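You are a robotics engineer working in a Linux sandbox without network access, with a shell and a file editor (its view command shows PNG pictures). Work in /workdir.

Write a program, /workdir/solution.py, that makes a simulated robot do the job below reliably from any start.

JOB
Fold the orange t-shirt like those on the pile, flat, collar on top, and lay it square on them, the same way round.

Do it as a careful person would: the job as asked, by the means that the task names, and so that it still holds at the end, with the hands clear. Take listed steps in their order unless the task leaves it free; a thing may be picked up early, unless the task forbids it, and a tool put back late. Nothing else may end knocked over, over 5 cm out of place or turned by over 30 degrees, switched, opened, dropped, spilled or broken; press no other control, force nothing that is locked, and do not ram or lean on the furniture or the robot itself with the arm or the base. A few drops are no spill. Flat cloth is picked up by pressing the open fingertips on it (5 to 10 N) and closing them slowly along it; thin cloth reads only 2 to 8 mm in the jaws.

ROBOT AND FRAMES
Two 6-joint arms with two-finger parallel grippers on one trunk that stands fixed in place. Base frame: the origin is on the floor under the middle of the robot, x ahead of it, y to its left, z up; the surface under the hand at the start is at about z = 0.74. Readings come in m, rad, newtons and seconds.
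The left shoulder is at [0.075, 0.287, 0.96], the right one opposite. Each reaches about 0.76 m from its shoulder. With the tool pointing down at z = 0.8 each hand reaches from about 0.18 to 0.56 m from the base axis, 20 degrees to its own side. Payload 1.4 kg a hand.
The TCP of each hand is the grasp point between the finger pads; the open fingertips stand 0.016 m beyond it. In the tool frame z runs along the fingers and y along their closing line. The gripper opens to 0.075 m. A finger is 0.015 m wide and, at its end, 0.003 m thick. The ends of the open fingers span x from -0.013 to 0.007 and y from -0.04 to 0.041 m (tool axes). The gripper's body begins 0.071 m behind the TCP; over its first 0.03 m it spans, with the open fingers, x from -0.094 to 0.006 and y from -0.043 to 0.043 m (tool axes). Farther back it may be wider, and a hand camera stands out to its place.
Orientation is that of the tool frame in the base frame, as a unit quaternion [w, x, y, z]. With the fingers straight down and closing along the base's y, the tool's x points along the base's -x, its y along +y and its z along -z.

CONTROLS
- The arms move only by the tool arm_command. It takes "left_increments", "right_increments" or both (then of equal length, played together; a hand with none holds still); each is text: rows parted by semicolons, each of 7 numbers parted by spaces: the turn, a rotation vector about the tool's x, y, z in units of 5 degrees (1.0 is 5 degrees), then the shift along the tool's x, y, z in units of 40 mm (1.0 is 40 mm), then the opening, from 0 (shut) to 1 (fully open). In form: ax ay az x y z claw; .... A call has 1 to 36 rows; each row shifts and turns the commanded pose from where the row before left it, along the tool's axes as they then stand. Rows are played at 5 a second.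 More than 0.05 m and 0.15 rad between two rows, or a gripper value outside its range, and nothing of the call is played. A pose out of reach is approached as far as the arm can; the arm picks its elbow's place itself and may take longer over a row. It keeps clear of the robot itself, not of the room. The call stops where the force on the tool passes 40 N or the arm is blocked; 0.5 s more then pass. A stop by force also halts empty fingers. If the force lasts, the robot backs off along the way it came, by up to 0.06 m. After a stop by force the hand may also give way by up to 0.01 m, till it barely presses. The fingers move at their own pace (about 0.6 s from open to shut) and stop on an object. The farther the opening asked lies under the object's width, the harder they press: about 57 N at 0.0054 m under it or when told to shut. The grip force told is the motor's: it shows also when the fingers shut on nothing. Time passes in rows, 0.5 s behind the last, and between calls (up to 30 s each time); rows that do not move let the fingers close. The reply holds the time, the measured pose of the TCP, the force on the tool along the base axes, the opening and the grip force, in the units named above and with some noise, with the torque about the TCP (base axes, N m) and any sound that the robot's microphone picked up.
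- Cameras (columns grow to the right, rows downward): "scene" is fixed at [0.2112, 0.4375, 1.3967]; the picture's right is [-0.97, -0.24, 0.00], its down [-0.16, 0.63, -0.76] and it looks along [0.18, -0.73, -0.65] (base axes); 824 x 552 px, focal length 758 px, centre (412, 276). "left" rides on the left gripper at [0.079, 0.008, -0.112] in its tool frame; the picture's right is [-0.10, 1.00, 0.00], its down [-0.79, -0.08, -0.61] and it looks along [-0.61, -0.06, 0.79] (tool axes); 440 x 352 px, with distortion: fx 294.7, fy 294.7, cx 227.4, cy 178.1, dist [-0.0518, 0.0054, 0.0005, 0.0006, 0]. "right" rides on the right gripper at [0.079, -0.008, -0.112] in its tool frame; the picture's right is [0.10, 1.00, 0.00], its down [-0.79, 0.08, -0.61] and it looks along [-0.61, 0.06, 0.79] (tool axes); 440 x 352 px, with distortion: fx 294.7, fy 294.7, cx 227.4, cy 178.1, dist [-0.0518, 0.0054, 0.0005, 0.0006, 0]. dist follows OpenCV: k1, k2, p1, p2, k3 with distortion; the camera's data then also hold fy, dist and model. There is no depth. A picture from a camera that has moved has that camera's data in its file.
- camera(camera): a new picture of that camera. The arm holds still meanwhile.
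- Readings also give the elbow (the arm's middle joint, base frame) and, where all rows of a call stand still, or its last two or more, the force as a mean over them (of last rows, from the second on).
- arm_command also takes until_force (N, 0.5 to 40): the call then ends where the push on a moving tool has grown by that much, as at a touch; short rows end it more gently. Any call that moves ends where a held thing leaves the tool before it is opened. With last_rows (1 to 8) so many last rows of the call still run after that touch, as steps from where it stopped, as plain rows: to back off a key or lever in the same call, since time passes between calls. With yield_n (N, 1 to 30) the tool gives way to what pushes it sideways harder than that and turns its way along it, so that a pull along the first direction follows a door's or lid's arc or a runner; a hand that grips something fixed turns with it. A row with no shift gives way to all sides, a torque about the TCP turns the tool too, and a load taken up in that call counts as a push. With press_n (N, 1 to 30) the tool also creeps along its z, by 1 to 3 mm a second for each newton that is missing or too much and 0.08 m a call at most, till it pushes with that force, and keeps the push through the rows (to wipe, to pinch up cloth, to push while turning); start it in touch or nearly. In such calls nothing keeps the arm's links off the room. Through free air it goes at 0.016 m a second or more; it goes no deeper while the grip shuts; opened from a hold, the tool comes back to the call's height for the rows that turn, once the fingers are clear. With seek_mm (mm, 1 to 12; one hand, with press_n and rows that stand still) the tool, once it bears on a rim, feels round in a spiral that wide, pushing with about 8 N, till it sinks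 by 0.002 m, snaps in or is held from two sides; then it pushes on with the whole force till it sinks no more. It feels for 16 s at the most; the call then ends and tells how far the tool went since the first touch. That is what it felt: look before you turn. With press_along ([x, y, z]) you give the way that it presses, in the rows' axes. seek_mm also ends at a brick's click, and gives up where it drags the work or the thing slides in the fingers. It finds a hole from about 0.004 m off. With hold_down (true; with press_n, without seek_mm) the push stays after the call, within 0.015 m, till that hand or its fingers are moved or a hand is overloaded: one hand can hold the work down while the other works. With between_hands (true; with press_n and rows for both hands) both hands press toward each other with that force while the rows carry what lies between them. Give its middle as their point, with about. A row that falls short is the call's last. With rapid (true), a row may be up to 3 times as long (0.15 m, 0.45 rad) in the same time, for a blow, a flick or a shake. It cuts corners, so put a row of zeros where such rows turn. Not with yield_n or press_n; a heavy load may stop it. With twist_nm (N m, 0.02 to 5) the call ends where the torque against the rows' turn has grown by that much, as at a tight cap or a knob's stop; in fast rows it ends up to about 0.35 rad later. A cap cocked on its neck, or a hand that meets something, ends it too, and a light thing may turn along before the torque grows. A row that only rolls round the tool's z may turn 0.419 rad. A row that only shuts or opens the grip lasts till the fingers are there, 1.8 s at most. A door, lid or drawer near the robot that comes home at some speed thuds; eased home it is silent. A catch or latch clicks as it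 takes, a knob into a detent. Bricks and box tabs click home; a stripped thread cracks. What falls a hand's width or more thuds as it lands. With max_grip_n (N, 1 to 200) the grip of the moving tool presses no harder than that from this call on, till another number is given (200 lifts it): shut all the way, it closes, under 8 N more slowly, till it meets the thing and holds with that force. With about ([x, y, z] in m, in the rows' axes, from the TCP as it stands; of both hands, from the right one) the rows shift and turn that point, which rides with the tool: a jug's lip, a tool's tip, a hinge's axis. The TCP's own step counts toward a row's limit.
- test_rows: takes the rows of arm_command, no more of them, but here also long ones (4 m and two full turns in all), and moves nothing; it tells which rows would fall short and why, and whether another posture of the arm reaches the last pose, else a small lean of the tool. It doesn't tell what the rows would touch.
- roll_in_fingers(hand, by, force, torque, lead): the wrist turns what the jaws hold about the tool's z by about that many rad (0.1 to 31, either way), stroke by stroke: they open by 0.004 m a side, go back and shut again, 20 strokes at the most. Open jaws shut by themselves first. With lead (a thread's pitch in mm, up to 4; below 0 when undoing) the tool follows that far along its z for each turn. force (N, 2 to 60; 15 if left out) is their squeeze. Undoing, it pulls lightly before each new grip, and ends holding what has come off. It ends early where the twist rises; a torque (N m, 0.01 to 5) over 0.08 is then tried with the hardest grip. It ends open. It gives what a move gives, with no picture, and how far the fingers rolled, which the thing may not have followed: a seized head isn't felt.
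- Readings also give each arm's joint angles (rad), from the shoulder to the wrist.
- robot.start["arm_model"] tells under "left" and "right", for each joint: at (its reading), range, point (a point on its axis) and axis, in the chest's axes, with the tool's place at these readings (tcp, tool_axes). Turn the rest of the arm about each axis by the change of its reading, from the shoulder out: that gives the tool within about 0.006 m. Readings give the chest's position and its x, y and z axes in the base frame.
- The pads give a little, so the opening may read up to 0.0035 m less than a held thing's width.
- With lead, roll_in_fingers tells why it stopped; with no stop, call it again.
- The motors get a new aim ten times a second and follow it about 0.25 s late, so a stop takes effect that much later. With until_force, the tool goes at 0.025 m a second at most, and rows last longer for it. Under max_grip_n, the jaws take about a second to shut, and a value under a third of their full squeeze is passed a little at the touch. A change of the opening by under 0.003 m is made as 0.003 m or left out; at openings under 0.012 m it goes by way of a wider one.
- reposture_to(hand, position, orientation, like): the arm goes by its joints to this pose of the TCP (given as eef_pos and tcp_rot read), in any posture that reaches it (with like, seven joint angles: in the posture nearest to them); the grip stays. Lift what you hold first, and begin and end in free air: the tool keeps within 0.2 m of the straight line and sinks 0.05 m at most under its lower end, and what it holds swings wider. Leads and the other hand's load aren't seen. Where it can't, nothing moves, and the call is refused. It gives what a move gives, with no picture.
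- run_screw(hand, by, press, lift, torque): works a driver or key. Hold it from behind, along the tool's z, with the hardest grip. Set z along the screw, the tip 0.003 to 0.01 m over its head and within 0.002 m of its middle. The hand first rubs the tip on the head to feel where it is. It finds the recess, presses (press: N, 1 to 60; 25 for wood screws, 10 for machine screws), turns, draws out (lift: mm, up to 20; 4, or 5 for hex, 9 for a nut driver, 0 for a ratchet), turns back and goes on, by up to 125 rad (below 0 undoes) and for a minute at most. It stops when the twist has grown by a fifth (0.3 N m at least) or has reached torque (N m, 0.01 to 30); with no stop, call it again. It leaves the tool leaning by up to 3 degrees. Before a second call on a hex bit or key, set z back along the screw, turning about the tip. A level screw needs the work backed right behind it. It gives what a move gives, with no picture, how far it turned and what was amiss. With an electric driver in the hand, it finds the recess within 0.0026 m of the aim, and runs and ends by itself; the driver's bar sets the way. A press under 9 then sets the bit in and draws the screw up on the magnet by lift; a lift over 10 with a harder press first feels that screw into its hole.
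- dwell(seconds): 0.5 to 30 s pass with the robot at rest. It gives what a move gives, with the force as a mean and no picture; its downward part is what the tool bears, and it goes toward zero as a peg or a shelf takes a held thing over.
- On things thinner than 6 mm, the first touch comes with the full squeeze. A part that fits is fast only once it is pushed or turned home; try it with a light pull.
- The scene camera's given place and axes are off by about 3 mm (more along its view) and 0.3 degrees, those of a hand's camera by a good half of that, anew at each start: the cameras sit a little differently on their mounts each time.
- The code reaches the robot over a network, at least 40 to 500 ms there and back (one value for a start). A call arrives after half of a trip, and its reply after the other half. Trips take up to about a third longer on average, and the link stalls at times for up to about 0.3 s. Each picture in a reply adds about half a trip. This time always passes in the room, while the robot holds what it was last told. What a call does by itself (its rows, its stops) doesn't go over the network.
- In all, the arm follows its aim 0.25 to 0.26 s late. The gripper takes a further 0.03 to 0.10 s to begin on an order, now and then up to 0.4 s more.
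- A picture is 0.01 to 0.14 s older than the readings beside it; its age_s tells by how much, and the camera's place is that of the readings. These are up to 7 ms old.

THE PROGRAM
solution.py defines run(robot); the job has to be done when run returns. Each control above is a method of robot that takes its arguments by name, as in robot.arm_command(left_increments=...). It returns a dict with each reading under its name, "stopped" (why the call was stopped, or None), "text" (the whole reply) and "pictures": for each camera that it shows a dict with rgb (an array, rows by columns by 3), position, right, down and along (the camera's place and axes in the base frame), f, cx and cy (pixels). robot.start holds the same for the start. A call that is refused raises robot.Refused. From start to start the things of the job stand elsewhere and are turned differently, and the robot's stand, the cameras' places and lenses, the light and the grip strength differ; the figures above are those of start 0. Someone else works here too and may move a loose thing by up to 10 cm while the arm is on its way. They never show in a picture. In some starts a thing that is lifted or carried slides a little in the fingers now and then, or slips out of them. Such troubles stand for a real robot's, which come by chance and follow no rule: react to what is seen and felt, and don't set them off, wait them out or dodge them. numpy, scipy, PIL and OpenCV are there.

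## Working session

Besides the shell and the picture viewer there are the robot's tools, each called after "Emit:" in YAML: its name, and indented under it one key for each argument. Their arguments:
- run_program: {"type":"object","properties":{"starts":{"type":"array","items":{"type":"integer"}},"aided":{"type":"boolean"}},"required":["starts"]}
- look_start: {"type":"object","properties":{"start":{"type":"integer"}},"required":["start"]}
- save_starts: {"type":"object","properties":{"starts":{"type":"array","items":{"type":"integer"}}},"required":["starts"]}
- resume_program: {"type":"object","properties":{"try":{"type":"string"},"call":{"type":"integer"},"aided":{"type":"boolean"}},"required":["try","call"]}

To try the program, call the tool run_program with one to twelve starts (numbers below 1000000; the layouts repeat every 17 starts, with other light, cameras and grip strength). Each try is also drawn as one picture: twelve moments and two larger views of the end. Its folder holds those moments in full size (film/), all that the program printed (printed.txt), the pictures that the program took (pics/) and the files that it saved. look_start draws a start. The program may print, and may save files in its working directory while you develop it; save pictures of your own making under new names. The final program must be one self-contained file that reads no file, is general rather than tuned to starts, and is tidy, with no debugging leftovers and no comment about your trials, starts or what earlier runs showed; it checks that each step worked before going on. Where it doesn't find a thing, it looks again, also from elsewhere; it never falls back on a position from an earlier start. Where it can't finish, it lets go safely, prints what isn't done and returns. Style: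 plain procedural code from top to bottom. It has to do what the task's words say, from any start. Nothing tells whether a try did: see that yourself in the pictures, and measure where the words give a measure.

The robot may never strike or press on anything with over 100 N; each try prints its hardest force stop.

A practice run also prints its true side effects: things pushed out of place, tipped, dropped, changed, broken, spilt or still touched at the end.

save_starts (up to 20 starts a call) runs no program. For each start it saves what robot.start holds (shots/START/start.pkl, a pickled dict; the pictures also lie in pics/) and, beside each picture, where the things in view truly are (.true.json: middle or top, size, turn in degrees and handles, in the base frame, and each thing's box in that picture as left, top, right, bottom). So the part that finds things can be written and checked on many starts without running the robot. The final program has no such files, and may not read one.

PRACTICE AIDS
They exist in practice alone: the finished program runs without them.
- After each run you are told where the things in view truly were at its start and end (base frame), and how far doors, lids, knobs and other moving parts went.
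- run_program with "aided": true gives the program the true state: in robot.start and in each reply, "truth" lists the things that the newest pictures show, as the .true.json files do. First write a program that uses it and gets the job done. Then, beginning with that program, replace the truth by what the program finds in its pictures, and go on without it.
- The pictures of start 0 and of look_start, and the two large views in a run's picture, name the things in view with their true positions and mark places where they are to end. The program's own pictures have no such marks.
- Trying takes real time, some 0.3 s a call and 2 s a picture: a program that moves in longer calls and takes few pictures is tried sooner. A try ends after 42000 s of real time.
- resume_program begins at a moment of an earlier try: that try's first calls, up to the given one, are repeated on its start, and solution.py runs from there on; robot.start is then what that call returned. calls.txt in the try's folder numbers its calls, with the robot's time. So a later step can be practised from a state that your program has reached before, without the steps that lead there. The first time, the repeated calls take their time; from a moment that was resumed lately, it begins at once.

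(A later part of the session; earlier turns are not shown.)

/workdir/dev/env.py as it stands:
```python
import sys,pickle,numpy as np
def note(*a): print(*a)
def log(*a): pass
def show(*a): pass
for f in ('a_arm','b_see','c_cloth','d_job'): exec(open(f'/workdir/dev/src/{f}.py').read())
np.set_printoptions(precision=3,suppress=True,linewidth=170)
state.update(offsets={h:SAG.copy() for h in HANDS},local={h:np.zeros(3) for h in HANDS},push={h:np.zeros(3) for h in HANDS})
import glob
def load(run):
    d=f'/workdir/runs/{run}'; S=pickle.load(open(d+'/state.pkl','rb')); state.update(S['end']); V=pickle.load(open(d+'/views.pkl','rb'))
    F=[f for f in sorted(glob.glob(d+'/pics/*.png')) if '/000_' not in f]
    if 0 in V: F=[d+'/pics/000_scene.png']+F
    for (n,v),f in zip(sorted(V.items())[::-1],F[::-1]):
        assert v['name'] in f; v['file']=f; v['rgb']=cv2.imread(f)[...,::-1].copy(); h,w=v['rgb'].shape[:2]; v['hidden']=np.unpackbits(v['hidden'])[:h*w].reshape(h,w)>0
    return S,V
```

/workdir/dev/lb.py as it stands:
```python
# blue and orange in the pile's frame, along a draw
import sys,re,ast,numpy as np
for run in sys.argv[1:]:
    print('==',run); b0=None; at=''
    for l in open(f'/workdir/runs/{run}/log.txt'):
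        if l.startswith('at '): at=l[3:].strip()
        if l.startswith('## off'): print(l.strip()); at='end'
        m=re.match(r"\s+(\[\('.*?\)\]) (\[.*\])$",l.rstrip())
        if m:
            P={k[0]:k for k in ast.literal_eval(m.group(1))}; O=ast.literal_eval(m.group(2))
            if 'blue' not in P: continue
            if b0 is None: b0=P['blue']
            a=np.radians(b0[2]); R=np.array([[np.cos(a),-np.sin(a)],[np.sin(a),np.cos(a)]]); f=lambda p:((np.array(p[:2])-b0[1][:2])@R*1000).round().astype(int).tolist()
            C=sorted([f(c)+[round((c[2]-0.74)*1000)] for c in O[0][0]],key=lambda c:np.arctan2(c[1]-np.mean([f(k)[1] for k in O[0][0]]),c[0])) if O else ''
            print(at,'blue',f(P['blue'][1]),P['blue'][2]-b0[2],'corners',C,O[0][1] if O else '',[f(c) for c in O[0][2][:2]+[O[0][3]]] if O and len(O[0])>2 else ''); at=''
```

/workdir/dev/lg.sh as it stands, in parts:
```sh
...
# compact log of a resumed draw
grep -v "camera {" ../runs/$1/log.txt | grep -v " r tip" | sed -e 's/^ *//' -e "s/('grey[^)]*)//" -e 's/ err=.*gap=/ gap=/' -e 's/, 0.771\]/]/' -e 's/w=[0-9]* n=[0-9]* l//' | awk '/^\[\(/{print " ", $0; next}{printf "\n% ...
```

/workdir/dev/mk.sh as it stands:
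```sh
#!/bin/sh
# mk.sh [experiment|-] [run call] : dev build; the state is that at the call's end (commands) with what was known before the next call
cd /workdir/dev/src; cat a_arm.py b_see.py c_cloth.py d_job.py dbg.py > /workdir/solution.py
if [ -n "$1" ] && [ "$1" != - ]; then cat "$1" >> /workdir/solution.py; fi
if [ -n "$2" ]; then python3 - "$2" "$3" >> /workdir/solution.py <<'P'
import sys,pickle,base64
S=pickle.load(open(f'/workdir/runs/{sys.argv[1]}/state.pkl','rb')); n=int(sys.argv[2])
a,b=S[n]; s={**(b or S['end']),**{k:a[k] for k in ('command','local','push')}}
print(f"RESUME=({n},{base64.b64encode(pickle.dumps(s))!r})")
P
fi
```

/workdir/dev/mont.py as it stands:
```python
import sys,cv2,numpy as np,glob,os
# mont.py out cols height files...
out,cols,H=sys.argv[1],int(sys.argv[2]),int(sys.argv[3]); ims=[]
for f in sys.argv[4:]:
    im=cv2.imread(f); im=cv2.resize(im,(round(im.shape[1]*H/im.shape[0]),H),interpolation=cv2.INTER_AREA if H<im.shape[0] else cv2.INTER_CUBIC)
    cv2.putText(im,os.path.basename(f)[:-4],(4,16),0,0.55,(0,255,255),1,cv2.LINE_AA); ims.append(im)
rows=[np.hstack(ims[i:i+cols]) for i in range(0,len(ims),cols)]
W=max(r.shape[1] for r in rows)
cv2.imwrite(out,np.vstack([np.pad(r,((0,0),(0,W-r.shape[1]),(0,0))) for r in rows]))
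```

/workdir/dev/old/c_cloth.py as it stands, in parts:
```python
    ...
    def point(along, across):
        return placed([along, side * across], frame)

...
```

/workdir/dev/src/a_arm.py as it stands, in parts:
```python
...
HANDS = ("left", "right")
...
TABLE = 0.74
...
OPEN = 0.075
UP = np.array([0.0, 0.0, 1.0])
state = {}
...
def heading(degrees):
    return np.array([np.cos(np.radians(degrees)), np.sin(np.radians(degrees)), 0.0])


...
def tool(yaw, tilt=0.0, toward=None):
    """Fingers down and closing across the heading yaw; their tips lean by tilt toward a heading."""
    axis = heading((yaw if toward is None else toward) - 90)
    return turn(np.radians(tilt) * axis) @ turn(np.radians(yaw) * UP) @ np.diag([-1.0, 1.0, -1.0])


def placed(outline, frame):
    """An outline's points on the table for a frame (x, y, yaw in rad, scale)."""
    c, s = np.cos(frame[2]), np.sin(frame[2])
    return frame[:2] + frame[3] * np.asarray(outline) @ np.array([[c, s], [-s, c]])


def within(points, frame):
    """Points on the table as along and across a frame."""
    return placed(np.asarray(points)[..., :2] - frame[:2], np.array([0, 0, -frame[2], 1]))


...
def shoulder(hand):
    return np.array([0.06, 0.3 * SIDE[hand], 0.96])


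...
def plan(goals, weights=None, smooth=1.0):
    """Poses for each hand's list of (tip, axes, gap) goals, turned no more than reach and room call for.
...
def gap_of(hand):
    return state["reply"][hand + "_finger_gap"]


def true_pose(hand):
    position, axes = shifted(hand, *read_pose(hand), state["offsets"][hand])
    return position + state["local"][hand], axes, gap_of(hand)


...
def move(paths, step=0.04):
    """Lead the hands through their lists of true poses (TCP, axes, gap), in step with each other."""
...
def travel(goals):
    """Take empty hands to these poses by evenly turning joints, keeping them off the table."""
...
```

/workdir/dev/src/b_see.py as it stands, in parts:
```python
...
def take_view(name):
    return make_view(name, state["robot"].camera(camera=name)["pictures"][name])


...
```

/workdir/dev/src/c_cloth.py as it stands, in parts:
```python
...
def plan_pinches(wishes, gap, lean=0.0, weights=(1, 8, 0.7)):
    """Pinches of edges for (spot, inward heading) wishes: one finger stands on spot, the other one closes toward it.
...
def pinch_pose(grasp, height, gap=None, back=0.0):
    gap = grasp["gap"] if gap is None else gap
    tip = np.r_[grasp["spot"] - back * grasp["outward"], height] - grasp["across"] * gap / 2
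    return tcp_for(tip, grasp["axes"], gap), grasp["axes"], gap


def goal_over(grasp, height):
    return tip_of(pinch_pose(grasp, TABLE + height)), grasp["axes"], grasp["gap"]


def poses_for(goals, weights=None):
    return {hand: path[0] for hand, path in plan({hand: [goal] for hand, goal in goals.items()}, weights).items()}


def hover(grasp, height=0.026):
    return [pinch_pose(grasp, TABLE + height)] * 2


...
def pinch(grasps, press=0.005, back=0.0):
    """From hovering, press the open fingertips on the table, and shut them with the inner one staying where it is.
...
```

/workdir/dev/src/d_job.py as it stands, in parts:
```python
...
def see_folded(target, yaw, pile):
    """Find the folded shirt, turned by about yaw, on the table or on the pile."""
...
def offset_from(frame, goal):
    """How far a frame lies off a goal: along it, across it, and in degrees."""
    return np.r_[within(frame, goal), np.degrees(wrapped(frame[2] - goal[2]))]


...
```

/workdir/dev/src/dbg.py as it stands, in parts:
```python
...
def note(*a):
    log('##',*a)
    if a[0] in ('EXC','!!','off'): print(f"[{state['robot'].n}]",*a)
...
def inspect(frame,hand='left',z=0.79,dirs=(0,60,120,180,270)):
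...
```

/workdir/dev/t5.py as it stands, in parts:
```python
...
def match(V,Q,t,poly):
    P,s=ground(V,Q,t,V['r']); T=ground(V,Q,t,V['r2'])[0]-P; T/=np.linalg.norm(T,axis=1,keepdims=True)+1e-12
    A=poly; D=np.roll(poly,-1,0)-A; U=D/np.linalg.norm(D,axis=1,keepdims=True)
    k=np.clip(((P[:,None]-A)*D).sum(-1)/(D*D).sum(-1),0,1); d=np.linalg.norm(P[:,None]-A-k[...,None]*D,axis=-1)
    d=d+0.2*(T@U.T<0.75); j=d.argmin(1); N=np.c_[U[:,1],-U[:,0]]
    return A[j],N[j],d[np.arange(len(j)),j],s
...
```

```bash
cd /workdir/dev; cat > t26.py <<'P'
# shoulder pinches: first attempt per run; true lean, height of each fingertip at the press, force, gap, and whether the fold went through
from env import *
import re,glob,sys
rows=[]
for d in sorted(glob.glob('/workdir/runs/*')):
    k=int(d.split('/')[-1][:3])
    if k not in map(int,sys.argv[1:]): continue
    L=pickle.load(open(d+'/log.pkl','rb')); S=pickle.load(open(d+'/state.pkl','rb'))
    for i,(n,tag,r,cmd) in enumerate(L):
        if re.match('pinch<fold_in',tag) and not (i+1<len(L) and L[i+1][1].startswith('pinch<')):
            for h in HANDS:
                st=S[n][0]; state.update(st); state['reply']=r
                p,R,g=true_pose(h); e=(np.array(r[h+'_eef_pos'])-cmd[h][0])*1000
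                out=(L[i-1][3][h][0]-cmd[h][0])*[1,1,0]; s=np.sign(R[:,1]@out); ax=R[:,1]*s
                state['reply']=L[i-1][2]; p0,R0,g0=true_pose(h); ax0=R0[:,1]*s
                later=[x[2][h+'_finger_gap'] for x in L[i+1:i+3] if x[1].startswith('fold_in')]
                rows.append((g,f"{d[14:]:12} {h[0]} r {np.linalg.norm((p-shoulder(h))[:2]):.2f} zlag {e[2]:4.1f} Fz {r[h+'_ft_force'][2]:4.1f} outer up {np.degrees(ax0[2]):4.1f} {np.degrees(ax[2]):4.1f} tilt {np.degrees(R[2,0]):3.0f} local z {st['local'][h][2]*1000:4.1f} gap {g:.4f} then {later[-1:]} gf {r[h+'_finger_force']:.0f}"))
            break
for g,t in sorted(rows): print(t)
P
python3 t26.py 41 42 46 59
```

```text
041_start14  l r 0.62 zlag 13.3 Fz 12.7 outer up -5.7  0.4 tilt -38 local z  5.4 gap 0.0000 then [] gf 46
041_start9   l r 0.61 zlag 11.1 Fz 16.8 outer up -7.1  1.9 tilt -35 local z  7.4 gap 0.0000 then [] gf 40
046_start34  l r 0.62 zlag 12.6 Fz  8.9 outer up -0.6  1.8 tilt -36 local z  3.6 gap 0.0000 then [] gf 6
046_start42  l r 0.63 zlag 11.8 Fz  7.8 outer up -0.1  1.7 tilt -38 local z  2.8 gap 0.0000 then [] gf 8
059_start34  l r 0.61 zlag 12.6 Fz  8.3 outer up -0.7  1.9 tilt -36 local z  3.9 gap 0.0000 then [] gf 30
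059_start48  r r 0.60 zlag  7.6 Fz  3.4 outer up -0.2  1.8 tilt -35 local z -0.4 gap 0.0000 then [] gf 45
059_start33  r r 0.61 zlag 10.5 Fz  5.0 outer up -0.1  2.0 tilt -36 local z -0.1 gap 0.0012 then [0.0] gf 54
046_start40  r r 0.64 zlag 12.4 Fz  5.7 outer up -0.3  2.5 tilt -40 local z  0.0 gap 0.0014 then [0.0012] gf 50
059_start48  l r 0.61 zlag 12.3 Fz  6.4 outer up -0.4  2.0 tilt -37 local z -0.2 gap 0.0014 then [] gf 58
046_start45  r r 0.63 zlag 10.8 Fz  5.7 outer up  0.1  2.1 tilt -37 local z  2.4 gap 0.0015 then [0.0015] gf 51
046_start44  l r 0.64 zlag 12.9 Fz  4.4 outer up -0.1  2.1 tilt -41 local z  2.1 gap 0.0016 then [0.0016] gf 53
059_start44  l r 0.62 zlag  9.6 Fz  3.1 outer up -0.1  1.8 tilt -39 local z  0.3 gap 0.0016 then [0.0016] gf 30
042_start21  l r 0.65 zlag 12.0 Fz  5.0 outer up -0.7  2.4 tilt -41 local z  0.6 gap 0.0017 then [0.0017] gf 48
059_start21  l r 0.63 zlag 12.1 Fz  5.4 outer up -0.7  2.5 tilt -41 local z  1.0 gap 0.0017 then [0.0015] gf 50
059_start22  l r 0.60 zlag 11.2 Fz  6.5 outer up -0.5  2.3 tilt -34 local z  3.5 gap 0.0017 then [0.0011] gf 46
059_start33  l r 0.61 zlag 11.6 Fz  5.3 outer up -0.3  2.0 tilt -36 local z  0.7 gap 0.0017 then [0.0017] gf 41
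059_start42  l r 0.62 zlag 11.0 Fz  7.0 outer up -0.2  2.0 tilt -38 local z  2.4 gap 0.0017 then [0.0] gf 35
041_start0   l r 0.63 zlag 16.0 Fz  6.3 outer up -6.5 -2.9 tilt -41 local z  7.9 gap 0.0018 then [0.0018] gf 57
046_start37  l r 0.65 zlag 12.2 Fz  5.5 outer up -0.3  2.1 tilt -41 local z -0.1 gap 0.0018 then [0.0016] gf 57
046_start47  l r 0.65 zlag 10.9 Fz  4.4 outer up -0.3  2.0 tilt -41 local z -0.3 gap 0.0018 then [0.0016] gf 50
046_start43  l r 0.61 zlag 10.7 Fz  6.4 outer up -0.1  1.3 tilt -35 local z -1.9 gap 0.0019 then [0.0019] gf 51
059_start40  l r 0.63 zlag 13.6 Fz  5.9 outer up -0.9  2.2 tilt -40 local z  2.3 gap 0.0019 then [0.0015] gf 53
042_start20  l r 0.65 zlag 10.8 Fz  4.0 outer up -0.3  2.2 tilt -42 local z  1.9 gap 0.0020 then [0.002] gf 57
046_start41  r r 0.62 zlag 10.1 Fz  5.4 outer up -0.4  2.2 tilt -38 local z  0.7 gap 0.0021 then [0.0021] gf 50
041_start6   r r 0.63 zlag 13.6 Fz  8.0 outer up -6.9 -2.7 tilt -41 local z  5.5 gap 0.0022 then [0.002] gf 25
046_start36  r r 0.60 zlag 12.8 Fz  9.8 outer up -0.7  1.6 tilt -32 local z  2.4 gap 0.0022 then [0.002] gf 42
042_start20  r r 0.65 zlag 11.8 Fz  3.4 outer up -0.0  2.2 tilt -43 local z  1.0 gap 0.0023 then [0.002] gf 57
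059_start43  l r 0.60 zlag 11.2 Fz  5.8 outer up -0.0  1.7 tilt -36 local z -0.9 gap 0.0024 then [0.0023] gf 50
042_start21  r r 0.65 zlag 10.8 Fz  4.3 outer up -0.2  2.0 tilt -43 local z -1.2 gap 0.0025 then [0.0021] gf 50
042_start22  r r 0.60 zlag  7.5 Fz  7.3 outer up  0.1  1.9 tilt -31 local z  0.4 gap 0.0025 then [0.0022] gf 52
046_start46  r r 0.62 zlag 12.7 Fz  7.9 outer up -0.5  2.1 tilt -36 local z  2.2 gap 0.0025 then [0.0024] gf 57
059_start21  r r 0.64 zlag 10.8 Fz  4.4 outer up -0.3  2.5 tilt -42 local z -0.9 gap 0.0025 then [0.0023] gf 50
059_start42  r r 0.58 zlag  7.5 Fz  5.4 outer up -0.2  2.2 tilt -28 local z -0.3 gap 0.0025 then [0.0023] gf 45
059_start47  l r 0.63 zlag  9.5 Fz  3.2 outer up -0.3  1.9 tilt -40 local z -0.7 gap 0.0025 then [0.0023] gf 50
059_start47  r r 0.63 zlag 11.8 Fz  4.2 outer up -0.5  2.1 tilt -42 local z  2.8 gap 0.0025 then [0.0021] gf 49
059_start34  r r 0.60 zlag  6.6 Fz  3.5 outer up -0.6  1.8 tilt -35 local z -4.2 gap 0.0026 then [] gf 57
059_start40  r r 0.62 zlag 11.4 Fz  3.8 outer up -0.1  2.2 tilt -40 local z -0.3 gap 0.0026 then [0.0026] gf 58
041_start13  l r 0.65 zlag 13.9 Fz  6.1 outer up -5.4 -2.6 tilt -44 local z  4.5 gap 0.0027 then [0.0025] gf 50
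041_start2   l r 0.61 zlag 15.3 Fz  9.4 outer up -5.2 -3.7 tilt -36 local z  3.9 gap 0.0027 then [0.0023] gf 50
041_start6   l r 0.65 zlag 17.4 Fz  7.4 outer up -6.0 -2.7 tilt -43 local z  4.4 gap 0.0027 then [0.0027] gf 59
042_start22  l r 0.61 zlag 13.3 Fz  8.7 outer up -0.7  1.5 tilt -34 local z  3.2 gap 0.0027 then [0.0024] gf 55
042_start24  r r 0.62 zlag 11.4 Fz  7.0 outer up -0.2  1.7 tilt -36 local z  0.3 gap 0.0027 then [0.0024] gf 56
046_start42  r r 0.59 zlag  9.3 Fz  8.4 outer up -0.7  1.9 tilt -29 local z -0.5 gap 0.0027 then [] gf 52
059_start22  r r 0.60 zlag 12.2 Fz  6.7 outer up -0.5  2.4 tilt -35 local z  4.2 gap 0.0027 then [0.0022] gf 57
059_start43  r r 0.59 zlag 11.4 Fz  5.1 outer up -0.7  2.1 tilt -32 local z -1.2 gap 0.0027 then [0.0025] gf 51
046_start43  r r 0.61 zlag 12.5 Fz  8.2 outer up -0.8  1.9 tilt -32 local z -0.5 gap 0.0028 then [0.0026] gf 46
046_start44  r r 0.64 zlag  7.1 Fz  3.1 outer up -0.4  1.8 tilt -41 local z -1.7 gap 0.0028 then [0.0026] gf 53
046_start49  r r 0.64 zlag 11.0 Fz  4.5 outer up -0.2  1.4 tilt -40 local z -4.4 gap 0.0028 then [0.0025] gf 54
059_start44  r r 0.62 zlag  6.0 Fz  2.1 outer up -0.1  1.4 tilt -40 local z -0.7 gap 0.0028 then [0.0024] gf 53
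059_start49  l r 0.63 zlag 12.1 Fz  4.5 outer up -0.3  1.9 tilt -41 local z -1.5 gap 0.0028 then [0.0026] gf 54
042_start18  l r 0.62 zlag 15.8 Fz  8.6 outer up -1.1  1.4 tilt -36 local z  2.9 gap 0.0029 then [0.0029] gf 48
046_start36  l r 0.61 zlag  8.9 Fz  6.6 outer up -0.2  1.7 tilt -32 local z  0.4 gap 0.0029 then [0.0027] gf 40
046_start46  l r 0.63 zlag  9.4 Fz  4.4 outer up -0.6  1.4 tilt -39 local z -1.1 gap 0.0029 then [0.0029] gf 57
059_start41  l r 0.59 zlag 13.5 Fz 10.6 outer up -0.8  1.6 tilt -32 local z  2.5 gap 0.0029 then [0.0027] gf 56
041_start13  r r 0.64 zlag 13.3 Fz  6.1 outer up -5.6 -3.0 tilt -43 local z  5.1 gap 0.0030 then [0.0027] gf 46
041_start14  r r 0.62 zlag 11.7 Fz  5.5 outer up -5.2 -2.9 tilt -38 local z  4.6 gap 0.0030 then [] gf 52
042_start24  l r 0.61 zlag 11.7 Fz 10.0 outer up -0.9  1.1 tilt -32 local z  3.2 gap 0.0030 then [0.003] gf 54
046_start40  l r 0.64 zlag 15.2 Fz  7.4 outer up -0.6  2.4 tilt -40 local z  2.3 gap 0.0031 then [0.0031] gf 56
046_start49  l r 0.64 zlag 11.4 Fz  4.5 outer up -0.6  1.6 tilt -41 local z -1.3 gap 0.0032 then [0.003] gf 49
042_start18  r r 0.61 zlag 11.1 Fz  7.5 outer up -0.4  2.1 tilt -33 local z  0.5 gap 0.0034 then [0.0031] gf 11
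046_start37  r r 0.65 zlag 12.0 Fz  4.7 outer up -0.7  2.1 tilt -42 local z  0.1 gap 0.0034 then [0.0032] gf 18
046_start47  r r 0.65 zlag 10.8 Fz  5.3 outer up -0.6  2.1 tilt -43 local z  2.6 gap 0.0035 then [0.003] gf 19
046_start34  r r 0.62 zlag  6.9 Fz  2.9 outer up -0.3  1.8 tilt -36 local z -5.4 gap 0.0036 then [] gf 24
059_start41  r r 0.61 zlag 10.3 Fz  5.6 outer up -0.5  2.3 tilt -38 local z  0.5 gap 0.0036 then [0.0034] gf 8
059_start49  r r 0.63 zlag 13.6 Fz  6.3 outer up -0.3  1.8 tilt -40 local z -1.3 gap 0.0037 then [0.0035] gf 8
041_start0   r r 0.62 zlag  9.3 Fz  5.3 outer up -4.7 -2.9 tilt -37 local z -2.5 gap 0.0038 then [0.0035] gf 9
046_start41  l r 0.60 zlag 11.5 Fz  7.2 outer up -0.5  0.8 tilt -31 local z -0.0 gap 0.0040 then [0.0038] gf 15
046_start45  l r 0.64 zlag 10.1 Fz  4.3 outer up -0.4  2.2 tilt -40 local z -0.8 gap 0.0041 then [0.0037] gf 7
041_start2   r r 0.59 zlag 12.7 Fz 11.9 outer up -5.0 -3.4 tilt -30 local z  5.8 gap 0.0043 then [0.0039] gf 12
041_start9   r r 0.61 zlag 11.2 Fz  9.4 outer up -5.5 -3.0 tilt -34 local z  1.0 gap 0.0044 then [] gf 6
```

```bash
cd /workdir/dev; grep -n "held = {hand: shirt" old/src_046/d_job.py; for r in 051 054 058; do grep "^WAY" ../runs/${r}_start45/solution.py | cut -c1-330; python3 lb.py ${r}_start45 | cut -c1-190; done; for r in 059_start49 059_start21 059_start41; do grep "^lean" ../runs/$r/log.txt; python3 lb.py $r | tail -6 | cut -c1-190; done
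```

```text
145:    held = {hand: shirt["outline"][corner] - [0.022, 0.022 * SIDE[hand]] for hand, corner in zip(HANDS, (2, -3))}
WAY=[(-0.14,-.03,.12,0,.02),(-0.1,-.03,.12,0,.005),(-0.06,-.03,.11,15,.005),(-0.02,-.03,.095,30,.005),(0.01,-.028,.088,30,.002),(0.03,-.022,.085,30,.002),(0.05,-.012,.085,20,.002),(0.072,0,.085,0,.002),(0.082,.002,.068,0,.002),(0.09,0.002,.052,0,.002)]
== 051_start45
(-0.1, -0.03, 0.12, 0, 0.005) blue [0, 0] 0.0 corners [[-122, -240, 9], [113, -207, 8], [73, -52, 97], [-105, -48, 89]] 0.891 [[69, -97], [92, -154], [79, -128]]
(-0.02, -0.03, 0.095, 30, 0.005) blue [0, 0] 0.0 corners [[-124, -199, 13], [109, -166, 7], [76, 6, 60], [-115, 5, 56]] 0.864 [[68, -50], [89, -117], [77, -66]]
(0.03, -0.022, 0.085, 30, 0.002) blue [0, 3] 0.0 corners [[-123, -156, 20], [106, -133, 13], [87, 42, 62], [-119, 45, 56]] 0.855 [[73, -10], [91, -99], [81, -29]]
(0.072, 0, 0.085, 0, 0.002) blue [5, 29] -1.0 corners [[-121, -116, 36], [106, -110, 4], [104, 73, 64], [-102, 94, 63]] 0.858 [[88, 24], [96, -71], [95, 1]]
(0.09, 0.002, 0.052, 0, 0.002) blue [5, 33] 0.0 corners [[-116, -109, 45], [107, -105, 7], [104, 85, 53], [-106, 101, 60]] 0.829 [[93, 37], [99, -61], [98, 10]]
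## off pile [-0.005  0.006 -1.091] [0.223 0.208]
end blue [5, 33] 0.0 corners [[-118, -109, 38], [107, -106, 4], [105, 85, 52], [-108, 100, 58]] 0.826 [[96, 37], [99, -66], [100, 7]]
WAY=[(-0.14,-.025,.115,0,.02),(-0.08,-.025,.11,0,.005),(-0.05,-.025,.09,0,.005),(-0.025,-.025,.075,10,.004),(0.0,-.025,.07,35,.002),(0.03,-.022,.07,38,.002),(0.05,-.016,.068,34,.002),(0.072,-.008,.062,25,.002),(0.09,0.0,.052,12,.002)]
== 054_start45
(-0.08, -0.025, 0.11, 0, 0.005) blue [0, 0] 0.0 corners [[-120, -230, 10], [115, -200, 7], [69, -27, 83], [-111, -37, 86]] 0.881 [[83, -75], [95, -146], [84, -113]]
(-0.025, -0.025, 0.075, 10, 0.004) blue [0, 0] 0.0 corners [[-117, -211, 10], [115, -169, 7], [76, 11, 53], [-124, -7, 62]] 0.85 [[88, -44], [94, -118], [85, -80]]
(0.0, -0.025, 0.07, 35, 0.002) blue [0, 0] 0.0 corners [[-120, -186, 13], [112, -154, 6], [84, 18, 51], [-128, 10, 59]] 0.839 [[91, -23], [94, -109], [85, -57]]
(0.03, -0.022, 0.07, 38, 0.002) blue [0, 5] 1.0 corners [[-119, -159, 17], [107, -144, 13], [83, 48, 43], [-129, 39, 59]] 0.837 [[89, 4], [95, -108], [85, -26]]
(0.05, -0.016, 0.068, 34, 0.002) blue [0, 13] 1.0 corners [[-119, -144, 24], [106, -134, 13], [90, 59, 54], [-124, 58, 60]] 0.838 [[93, 18], [97, -96], [88, -13]]
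(0.09, 0.0, 0.052, 12, 0.002) blue [2, 38] 2.0 corners [[-113, -117, 33], [107, -111, 2], [96, 91, 53], [-120, 87, 62]] 0.826 [[98, 41], [100, -71], [95, 13]]
## off pile [-0.008  0.001  1.112] [0.223 0.206]
end blue [2, 39] 2.0 corners [[-114, -117, 26], [107, -112, 13], [97, 90, 53], [-121, 87, 60]] 0.824 [[100, 41], [101, -73], [96, 10]]
WAY=[(-0.14,-.025,.115,(35,-8),.02),(-0.1,-.025,.11,(35,-8),.005),(-0.06,-.025,.098,(35,-8),.005),(-0.02,-.025,.088,(35,-8),.005),(0.01,-.022,.082,(35,-8),.002),(0.03,-.018,.078,(35,-8),.002),(0.05,-.012,.072,(30,-5),.002),(0.078,0,.068,(22,0),.002),(0.074,.008,.095,(-10,28),.004),(0.083,.006,.066,(0,20),.004),(0.09,-.002,.052,(
== 058_start45
(0.03, -0.018, 0.078, (35, -8), 0.002) blue [0, 0] 0.0 corners [[-110, -159, 15], [119, -126, 28], [66, 61, 91], [-107, 41, 51]] 0.849 [[86, -5], [99, -88], [87, -30]]
(0.078, 0, 0.068, (22, 0), 0.002) blue [0, 0] 0.0 corners [[-101, -125, 60], [126, -94, 48], [103, 88, 52], [-107, 81, 54]] 0.839 [[99, 43], [110, -43], [98, 17]]
(0.074, 0.008, 0.095, (-10, 28), 0.004) blue [0, 0] 0.0 corners [[-96, -109, 59], [131, -86, 46], [94, 102, 99], [-94, 100, 58]] 0.9 [[109, 60], [119, -34], [103, 20]]
(0.083, 0.006, 0.066, (0, 20), 0.004) blue [0, 0] 0.0 corners [[-93, -103, 59], [135, -78, 45], [104, 112, 72], [-93, 105, 53]] 0.868 [[114, 76], [122, -26], [110, 34]]
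(0.09, -0.002, 0.052, (0, 0), 0.004) blue [0, 0] 0.0 corners [[-93, -103, 59], [136, -76, 46], [102, 112, 39], [-97, 106, 53]] 0.831 [[118, 73], [121, -24], [109, 35]]
## off pile [0.011 0.012 4.055] [0.221 0.218]
end blue [0, 0] 0.0 corners [[-93, -103, 59], [136, -76, 45], [85, 127, 74], [-99, 105, 51]] 0.825 [[117, 74], [121, -25], [109, 35]]
lean [[35.0, -1.0], [34.0, -0.0], [33.0, 1.0], [31.0, 3.0], [26.0, 5.0], [19.0, 6.0], [11.0, 8.0], [5.0, 7.0]]
## off gap 0.007
-0.02 blue [0, 0] 0.0 corners [[-124, -193, 11], [114, -178, 6], [87, 6, 73], [-112, 3, 56]] 0.858 [[83, -39], [103, -122], [84, -76]]
0.03 blue [0, 0] 0.0 corners [[-108, -163, 16], [118, -133, 2], [98, 51, 70], [-114, 42, 56]] 0.852 [[93, 4], [111, -95], [91, -34]]
0.075 blue [2, 27] 3.0 corners [[-97, -128, 35], [122, -103, 2], [111, 92, 64], [-107, 83, 58]] 0.842 [[109, 42], [119, -60], [104, 6]]
## off pile [0.003 0.002 3.954] [0.23  0.213]
end blue [4, 34] 4.0 corners [[-96, -119, 34], [124, -98, 2], [111, 104, 52], [-108, 90, 57]] 0.822 [[112, 50], [124, -55], [107, 13]]
lean [[31.0, -0.0], [28.0, 2.0], [25.0, 4.0], [20.0, 6.0], [15.0, 7.0], [8.0, 7.0], [1.0, 7.0], [-3.0, 6.0]]
## off gap 0.0069
-0.02 blue [0, 0] 0.0 corners [[-112, -202, 20], [110, -182, 2], [77, 12, 77], [-105, -4, 46]] 0.854 [[77, -36], [102, -128], [86, -72]]
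0.03 blue [0, 1] 0.0 corners [[-109, -165, 17], [109, -143, 2], [89, 45, 71], [-102, 37, 44]] 0.846 [[86, 1], [105, -113], [93, -36]]
0.075 blue [1, 18] 2.0 corners [[-98, -124, 50], [114, -112, 7], [112, 83, 67], [-88, 87, 46]] 0.839 [[104, 41], [116, -74], [109, 2]]
## off pile [ 0.005 -0.     1.374] [0.221 0.223]
end blue [1, 20] 3.0 corners [[-98, -116, 54], [114, -108, 10], [112, 99, 53], [-87, 92, 44]] 0.827 [[106, 49], [118, -68], [113, 7]]
lean [[35.0, -7.0], [34.0, -7.0], [33.0, -5.0], [32.0, -3.0], [29.0, -1.0], [23.0, -2.0], [15.0, -3.0], [8.0, -2.0]]
## off gap 0.0067
-0.02 blue [0, 0] 0.0 corners [[-120, -180, 5], [105, -187, 13], [101, 8, 65], [-92, 20, 57]] 0.862 [[99, -52], [102, -139], [94, -60]]
0.03 blue [0, 0] 0.0 corners [[-102, -150, 32], [116, -143, 2], [111, 56, 58], [-96, 60, 60]] 0.856 [[110, -6], [115, -108], [104, -15]]
0.075 blue [0, 0] 0.0 corners [[-98, -118, 53], [122, -109, 32], [119, 95, 52], [-94, 96, 60]] 0.841 [[117, 32], [124, -71], [111, 24]]
## off pile [0.011 0.003 2.382] [0.224 0.228]
end blue [0, 1] 0.0 corners [[-97, -117, 53], [119, -112, 24], [118, 100, 47], [-98, 98, 58]] 0.825 [[117, 37], [125, -67], [112, 27]]
```

```bash
cd /workdir/dev; grep -n -B4 -m1 "travel<draw_on" ../runs/059_start49/log.txt | cut -c1-150; sed -n '86,100p' ../runs/059_start49/calls.txt | cut -c1-100; tail -1 ../runs/058_start45/solution.py | cut -c1-40
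```

```text
141-fit folded [0.505 0.464] 287.5 [-0.027  0.013 -0.001] 0.74
142-## pile [0.505 0.463 0.315 1.   ] [0.929 0.    0.    0.   ]
143-   pinch left [0.572 0.257] change 0 lean -0.0 tilt -6.0
144-lean [[35.0, -1.0], [34.0, -0.0], [33.0, 1.0], [31.0, 3.0], [26.0, 5.0], [19.0, 6.0], [11.0, 8.0], [5.0, 7.0]]
145:[85] travel<draw_on_pile<attempt t=207.0 w=2141 n=16 l tip=[0.568 0.288 0.852] err=[-1.  1.  2.] F=[ 2. -0.  1.] gap=0.075 gf=0
86 208.4 s arm_command
87 208.7 s camera
88 210.6 s arm_command
89 213.2 s arm_command
90 215.5 s arm_command
91 217.7 s arm_command
92 224.0 s arm_command
93 224.3 s camera
94 230.7 s arm_command
95 231.0 s camera
96 236.8 s arm_command
97 237.2 s camera
98 240.1 s arm_command
99 242.2 s arm_command
100 246.1 s arm_command
RESUME=(88,b'gASVawYAAAAAAAB9lCiMB29mZnN
```

```bash
cd /workdir/dev; cat >> src/dbg.py <<'P'
B0={}
def tell(label,cam='left'):
    take_view(cam); b=[k for k in TRUTH.values() if 'blue' in k['name']]; o=[k for k in TRUTH.values() if 'corners' in k]
    if not b or not o: return
    b,o=b[0],o[0]; b0=B0.setdefault('b',b); fr=np.r_[b0['centre'][:2],np.radians(b0['yaw']+90),1]; f=lambda p:(within(p,fr)*1000).round().astype(int).tolist()
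    C=[f(c)+[round((c[2]-0.74)*1000)] for c in o['corners']]; m=np.mean(C,0); C.sort(key=lambda c:np.arctan2(c[1]-m[1],c[0]-m[0]))
    t=f"{label} blue {f(b['centre'])} {b['yaw']-b0['yaw']:.0f} {C} top {o['top_z']}"; print(t); log('TELL',t)
P
cat > src/x60.py <<'P'
# (across, along from the end, height, lean, step)
WAY=[(-0.14,-.015,.12,0,.02),(-0.1,-.02,.12,0,.01),(-0.04,-.02,.12,0,.01),(-0.01,-.02,.13,0,.005),(0.02,-.016,.145,0,.004),(0.045,-.01,.145,0,.004),(0.06,-.006,.125,0,.004),(0.075,-.002,.095,0,.004),(0.085,0,.07,0,.004),(0.09,0,.052,0,.004)]
ALONG=0.02; SHOW=(-0.1,-0.01,0.02,0.045,0.075,0.09)
def job():
    shirt,pile=state['shirt'],state['pile']
    frame, place = shirt["frame"], pile["frame"]
    yaw = np.degrees(place[2])
    held = np.array([ALONG, shirt["outline"][1, 1] - 0.05])
    grasp = plan_pinches({"left": (placed(held, frame), np.degrees(frame[2]) - 90)}, OPEN)["left"]
    start = within(grasp["spot"], place)
    extra = - 0.22 * within(placed([0, -0.1], frame), place)[0]
    def goal(across, along, height, lean=0):
        return np.r_[placed([held[0]+along+extra*np.interp(across,[-0.2,-0.14,0,0.06],[0,1,1,0]), across], place), TABLE + height], tool(yaw,lean,yaw-90), 0.0
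    a=start[0]-held[0]
    lift = [(start[1] - 0.01, a, 0.045), (start[1] - 0.01, a, 0.08), (start[1] + 0.015, a, 0.115)]
    path = plan({"left": [goal(*point[:4]) for point in lift + WAY]}, {"left": (4, 1, 1)})["left"]
    print('lean', [np.degrees(np.arcsin(p[1][:, 2] @ np.c_[heading(yaw - 90), heading(yaw)])).round().tolist() for p in path[4::2]])
    travel(poses_for({"left": goal_over(grasp, 0.11)}))
    move({"left": hover(grasp, 0.05)}); tell('start')
    pinch({"left": grasp}, 0.065 * np.sum((grasp["spot"] - shoulder("left")[:2]) ** 2) - 0.004)
    move({"left": [pinch_pose(grasp, TABLE + 0.015, 0.0)] + path[:3]}, 0.02); print('gap',gap_of('left'))
    for k,w in enumerate(WAY):
        move({"left": path[3+k:4+k]}, w[4])
        if w[0] in SHOW: tell(w[:4])
    tip, axes, _ = goal(*WAY[-1][:4])
    move(plan({"left": [(tip + 0.024 * heading(yaw + 90) + high * UP, axes, 0.052) for high in (0, 0.005, 0.03, 0.08)]}), 0.03)
    shirt = see_folded(pile["seen at"], place[2], pile); note("off", "pile", offset_from(shirt["frame"], pile["frame"]), shirt["outline"][2] * 2); tell('end')
    inspect(place,dirs=(60,))
P
./mk.sh x60.py 059_start49 84
```

```text
(no output)
```

Emit:
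resume_program:
  try: "059_start49"
  call: 84
  aided: true

```text
start 49: the program ran to its end; ended at 256 s after 29 calls; force stops 0; side effects: none; picture: runs/060_start49/film.png
truly, at the start (base frame, m): orange t-shirt middle [0.493, -0.005, 0.742], its own corners (two of the hem, then the upper outer ends) [[0.231, -0.184, 0.742], [0.236, 0.181, 0.743], [0.624, 0.267, 0.743], [0.616, -0.282, 0.743]], the middle of its top edge [0.717, -0.009, 0.742], 100% lying open; folded blue t-shirt middle [0.515, 0.451, 0.771], turned -72.0 degrees; folded grey t-shirt middle [0.517, 0.458, 0.75], turned -74.0 degrees
truly, at the end (base frame, m): orange t-shirt middle [0.504, 0.461, 0.794], its own corners (two of the hem, then the upper outer ends) [[0.599, 0.539, 0.79], [0.638, 0.455, 0.792], [0.521, 0.492, 0.788], [0.48, 0.452, 0.789]], the middle of its top edge [0.608, 0.501, 0.788], 28% lying open; folded grey t-shirt middle [0.517, 0.458, 0.75], turned -74.0 degrees
lean [[1.0, 5.0], [-0.0, 4.0], [-1.0, 8.0], [-1.0, 7.0], [-1.0, 6.0]]
start blue [0, 0] 0 [[-112, -388, 11], [117, -365, 7], [93, -154, 5], [-132, -176, 8]] top 0.776
gap 0.0072
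(-0.1, -0.02, 0.12, 0) blue [0, 0] 0 [[-102, -230, 9], [127, -197, 4], [91, -54, 93], [-93, -38, 92]] top 0.899
(-0.01, -0.02, 0.13, 0) blue [0, 0] 0 [[-112, -158, 12], [117, -139, 2], [95, 15, 110], [-105, 29, 111]] top 0.905
(0.02, -0.016, 0.145, 0) blue [0, 1] 0 [[-114, -131, 21], [114, -113, 23], [98, 41, 125], [-92, 69, 104]] top 0.919
(0.045, -0.01, 0.145, 0) blue [0, 1] 0 [[-111, -100, 51], [122, -95, 46], [101, 73, 131], [-86, 101, 109]] top 0.923
(0.075, -0.002, 0.095, 0) blue [0, 1] 0 [[-111, -100, 52], [122, -95, 46], [108, 94, 83], [-93, 110, 81]] top 0.873
(0.09, 0, 0.052, 0) blue [0, 1] 0 [[-111, -99, 55], [121, -96, 46], [110, 110, 51], [-96, 118, 65]] top 0.831
[109] off pile [ 0.     0.01  -0.973] [0.223 0.22 ]
end blue [0, 1] 0 [[-111, -100, 52], [122, -96, 46], [111, 109, 47], [-101, 118, 61]] top 0.823
```

```bash
cd /workdir/dev; python3 fin.py /tmp/f0.png 500 '060_*'; f=$(ls ../runs/060_start49/pics/*left.png | tail -1); python3 mont.py /tmp/f.png 2 500 /tmp/f0.png $f
```

```text
(no output)
```

View /tmp/f.png

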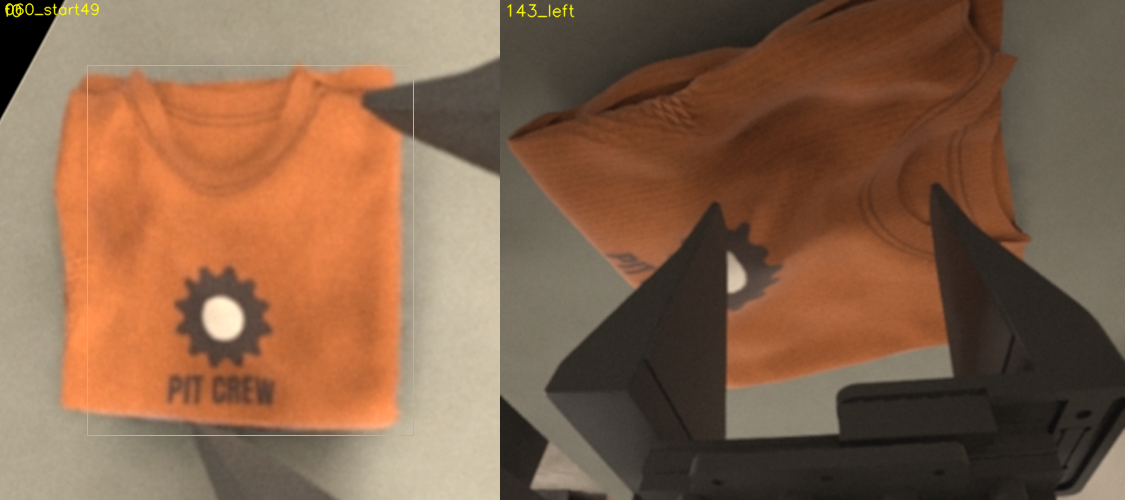

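```bash
cd /workdir/dev; grep -E "slide<slide_folded|## off" ../runs/059_start41/log.txt | grep -v "^\[[0-9]*\] travel" | sed -e 's/slide<slide_folded<attempt//' -e 's/w=[0-9]* //' | cut -c1-120 | head -24; for r in $(ls ../runs | grep -E "^(046|059)_"); do echo $r $(grep -E "^## off \[" ../runs/$r/log.txt | sed -e 's/## off//' -e 's/  */ /g' | tr -d '\n' | cut -c1-200); done; cat t22.py
```

```text
## off [  -0.116   -0.16  -175.755]
[78]  t=162.0 n=3 l tip=[ 0.317 -0.014  0.798] err=[-3.  0. -0.] F=[-0.  1.  0.] gap=0.075 gf=0
[79]  t=163.5 n=4 l tip=[ 0.319 -0.013  0.751] err=[-4.  2. 10.] F=[-6.  2. 24.] gap=0.0745 gf=0
[80]  t=170.4 n=31 l tip=[0.433 0.141 0.744] err=[ -8. -11.   5.] F=[-4. -1.  7.] gap=0.075 gf=0
[81]  t=171.9 n=4 l tip=[0.445 0.148 0.842] err=[ 4. -5. -4.] F=[ 0. -1. -1.] gap=0.075 gf=0
## off [ -0.013  -0.012 -27.331]
[85]  t=180.7 n=3 l tip=[0.424 0.138 0.797] err=[-2. -2.  1.] F=[1. 1. 1.] gap=0.075 gf=0
[86]  t=182.2 n=4 l tip=[0.423 0.142 0.746] err=[-6. -1. 10.] F=[-1. -2. 18.] gap=0.0748 gf=0
[87]  t=184.2 n=6 l tip=[0.441 0.147 0.744] err=[-1. -8.  9.] F=[ 0. -3. 18.] gap=0.0745 gf=0
[88]  t=185.7 n=4 l tip=[0.444 0.15  0.839] err=[ 3. -5. -4.] F=[ 1. -0. -1.] gap=0.075 gf=0
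## off [ -0.009  -0.008 -22.305]
[92]  t=195.0 n=3 l tip=[0.428 0.142 0.795] err=[-2. -3.  1.] F=[-0. -0.  0.] gap=0.075 gf=0
[93]  t=196.5 n=4 l tip=[0.425 0.146 0.745] err=[-7. -1. 11.] F=[-0. -3. 21.] gap=0.0748 gf=0
[94]  t=198.2 n=5 l tip=[0.441 0.147 0.744] err=[-1. -8. 10.] F=[ 0. -2. 22.] gap=0.0745 gf=0
[95]  t=199.7 n=4 l tip=[0.444 0.151 0.836] err=[ 3. -5. -6.] F=[-0.  0. -1.] gap=0.075 gf=0
## off [ -0.008  -0.007 -21.889]
[99]  t=209.1 n=3 l tip=[0.429 0.142 0.794] err=[-3. -3.  0.] F=[-1.  0.  0.] gap=0.075 gf=0
[100]  t=210.6 n=4 l tip=[0.427 0.147 0.745] err=[-7. -1. 10.] F=[-2. -1. 19.] gap=0.0748 gf=0
[101]  t=212.2 n=5 l tip=[0.441 0.149 0.744] err=[-0. -6. 10.] F=[ 0. -3. 20.] gap=0.0745 gf=0
[102]  t=213.7 n=4 l tip=[0.443 0.151 0.837] err=[ 2. -5. -5.] F=[ 0. -0. -1.] gap=0.075 gf=0
## off [ -0.005  -0.004 -18.095]
[106]  t=223.1 n=3 l tip=[0.431 0.144 0.795] err=[-2. -4.  1.] F=[-1. -0.  1.] gap=0.075 gf=0
[107]  t=224.5 n=4 l tip=[0.429 0.151 0.745] err=[-7. -1. 10.] F=[-2. -2. 20.] gap=0.0748 gf=0
[108]  t=226.2 n=5 l tip=[0.441 0.151 0.744] err=[-0. -6. 10.] F=[-0. -2. 21.] gap=0.0748 gf=0
046_start34 [ -0.008 -0.038 179.628] [ 0.024 0.006 -1.166]
046_start36 [ -0.253 -0.044 152.022] [0.001 0.004 3.485]
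046_start37 [ -0.11 -0.095 -171.93 ] [-0.01 -0.003 -1.724]
046_start40 [ 0.009 -0.138 -153.523] [-0.004 -0.008 -7.11 ]
046_start41 [ -0.115 -0.168 -175.045] [ -0.01 -0.002 -14.688] [-0.002 0. -7.068]
046_start42
046_start43 [ -0.288 -0.044 151.423] [ 0.014 -0.004 5.314]
046_start44 [ -0.077 -0.148 -162.872] [ -0.009 -0.009 -13.548] [ 0. -0.004 -0.891] [ 0.015 -0.007 -0.169]
046_start45 [ -0.211 -0.06 159.172] [-0.016 0.001 -0.001]
046_start46 [ -0.111 -0.195 178.233] [-0.008 0.004 0.596]
046_start47 [ 0.048 -0.085 -154.226] [ 0.004 -0.016 -2.902]
046_start49 [ -0.298 -0.097 161.752] [-0.017 0.008 -0.591]
059_start21 [ -0.119 -0.237 -176.178] [-0.008 -0.01 -9.59 ] [ 0.002 -0.006 1.37 ]
059_start22 [ -0.046 -0.109 174.611] [0.023 0. 2.481] [ 0.031 -0.005 -2.241] [ 0.028 -0. -1.123]
059_start33
059_start34 [ -0.017 -0.066 -177.364] [ 0.007 -0.009 -7.384]
059_start40 [ -0.004 -0.13 -154.487] [-0.001 0.001 -1.12 ]
059_start41 [ -0.116 -0.16 -175.755] [ -0.013 -0.012 -27.331] [ -0.009 -0.008 -22.305] [ -0.008 -0.007 -21.889] [ -0.005 -0.004 -18.095] [ -0.005 -0.004 -16.188]
059_start42
059_start43 [ -0.288 -0.04 151.012] [ 0.015 -0.002 3.821]
059_start44 [ -0.072 -0.156 -160.855] [ -0.011 -0.008 -16.46 ] [ 0. -0.005 -0.198] [ 0.014 -0.016 1.431]
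059_start47 [ 0.047 -0.096 -149.236] [ 0.007 -0.011 -1.247]
059_start48 [ -0.045 -0.08 -170.326] [ -0.025 -0.019 -27.927] [-0.008 -0.001 -0.251]
059_start49 [ -0.293 -0.099 161.694] [-0.017 0.001 3.886]
from env import *
import sys,glob
for d in [k for a in sys.argv[1:] for k in sorted(glob.glob('/workdir/runs/'+a))]:
    try: L=pickle.load(open(d+'/log.pkl','rb'))
    except: continue
    out=[]
    for n,tag,r,cmd in L:
        if tag.startswith('slide<slide_folded') or tag.startswith('travel<slide<slide_f'):
            w,x,y,z=r['left_tcp_rot']; R=Rotation.from_quat([x,y,z,w]).as_matrix()
            e=np.degrees(Rotation.from_matrix(R@cmd['left'][1].T).as_rotvec())
            if tag.startswith('travel'): out.append('\n   '); continue
            out.append('%d: yaw %4.0f lag %5.1f tip %4.1f,%4.1f Tz %5.2f |'%(n,bearing(-cmd['left'][1][:,0]),e[2],e[0],e[1],r['left_torque'][2]))
    if out: print(d[14:],''.join(out[:15]))
```

```bash
cd /workdir/dev; cat fins.py | head -5; python3 fins.py /tmp/f.png 300 059_start41 059_start43 059_start44
```

```text
# fins.py out size run... : every see_folded view on the pile, rectified
from env import *
import re
out,S=sys.argv[1],int(sys.argv[2]); ims=[]
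for run in sys.argv[3:]:
```

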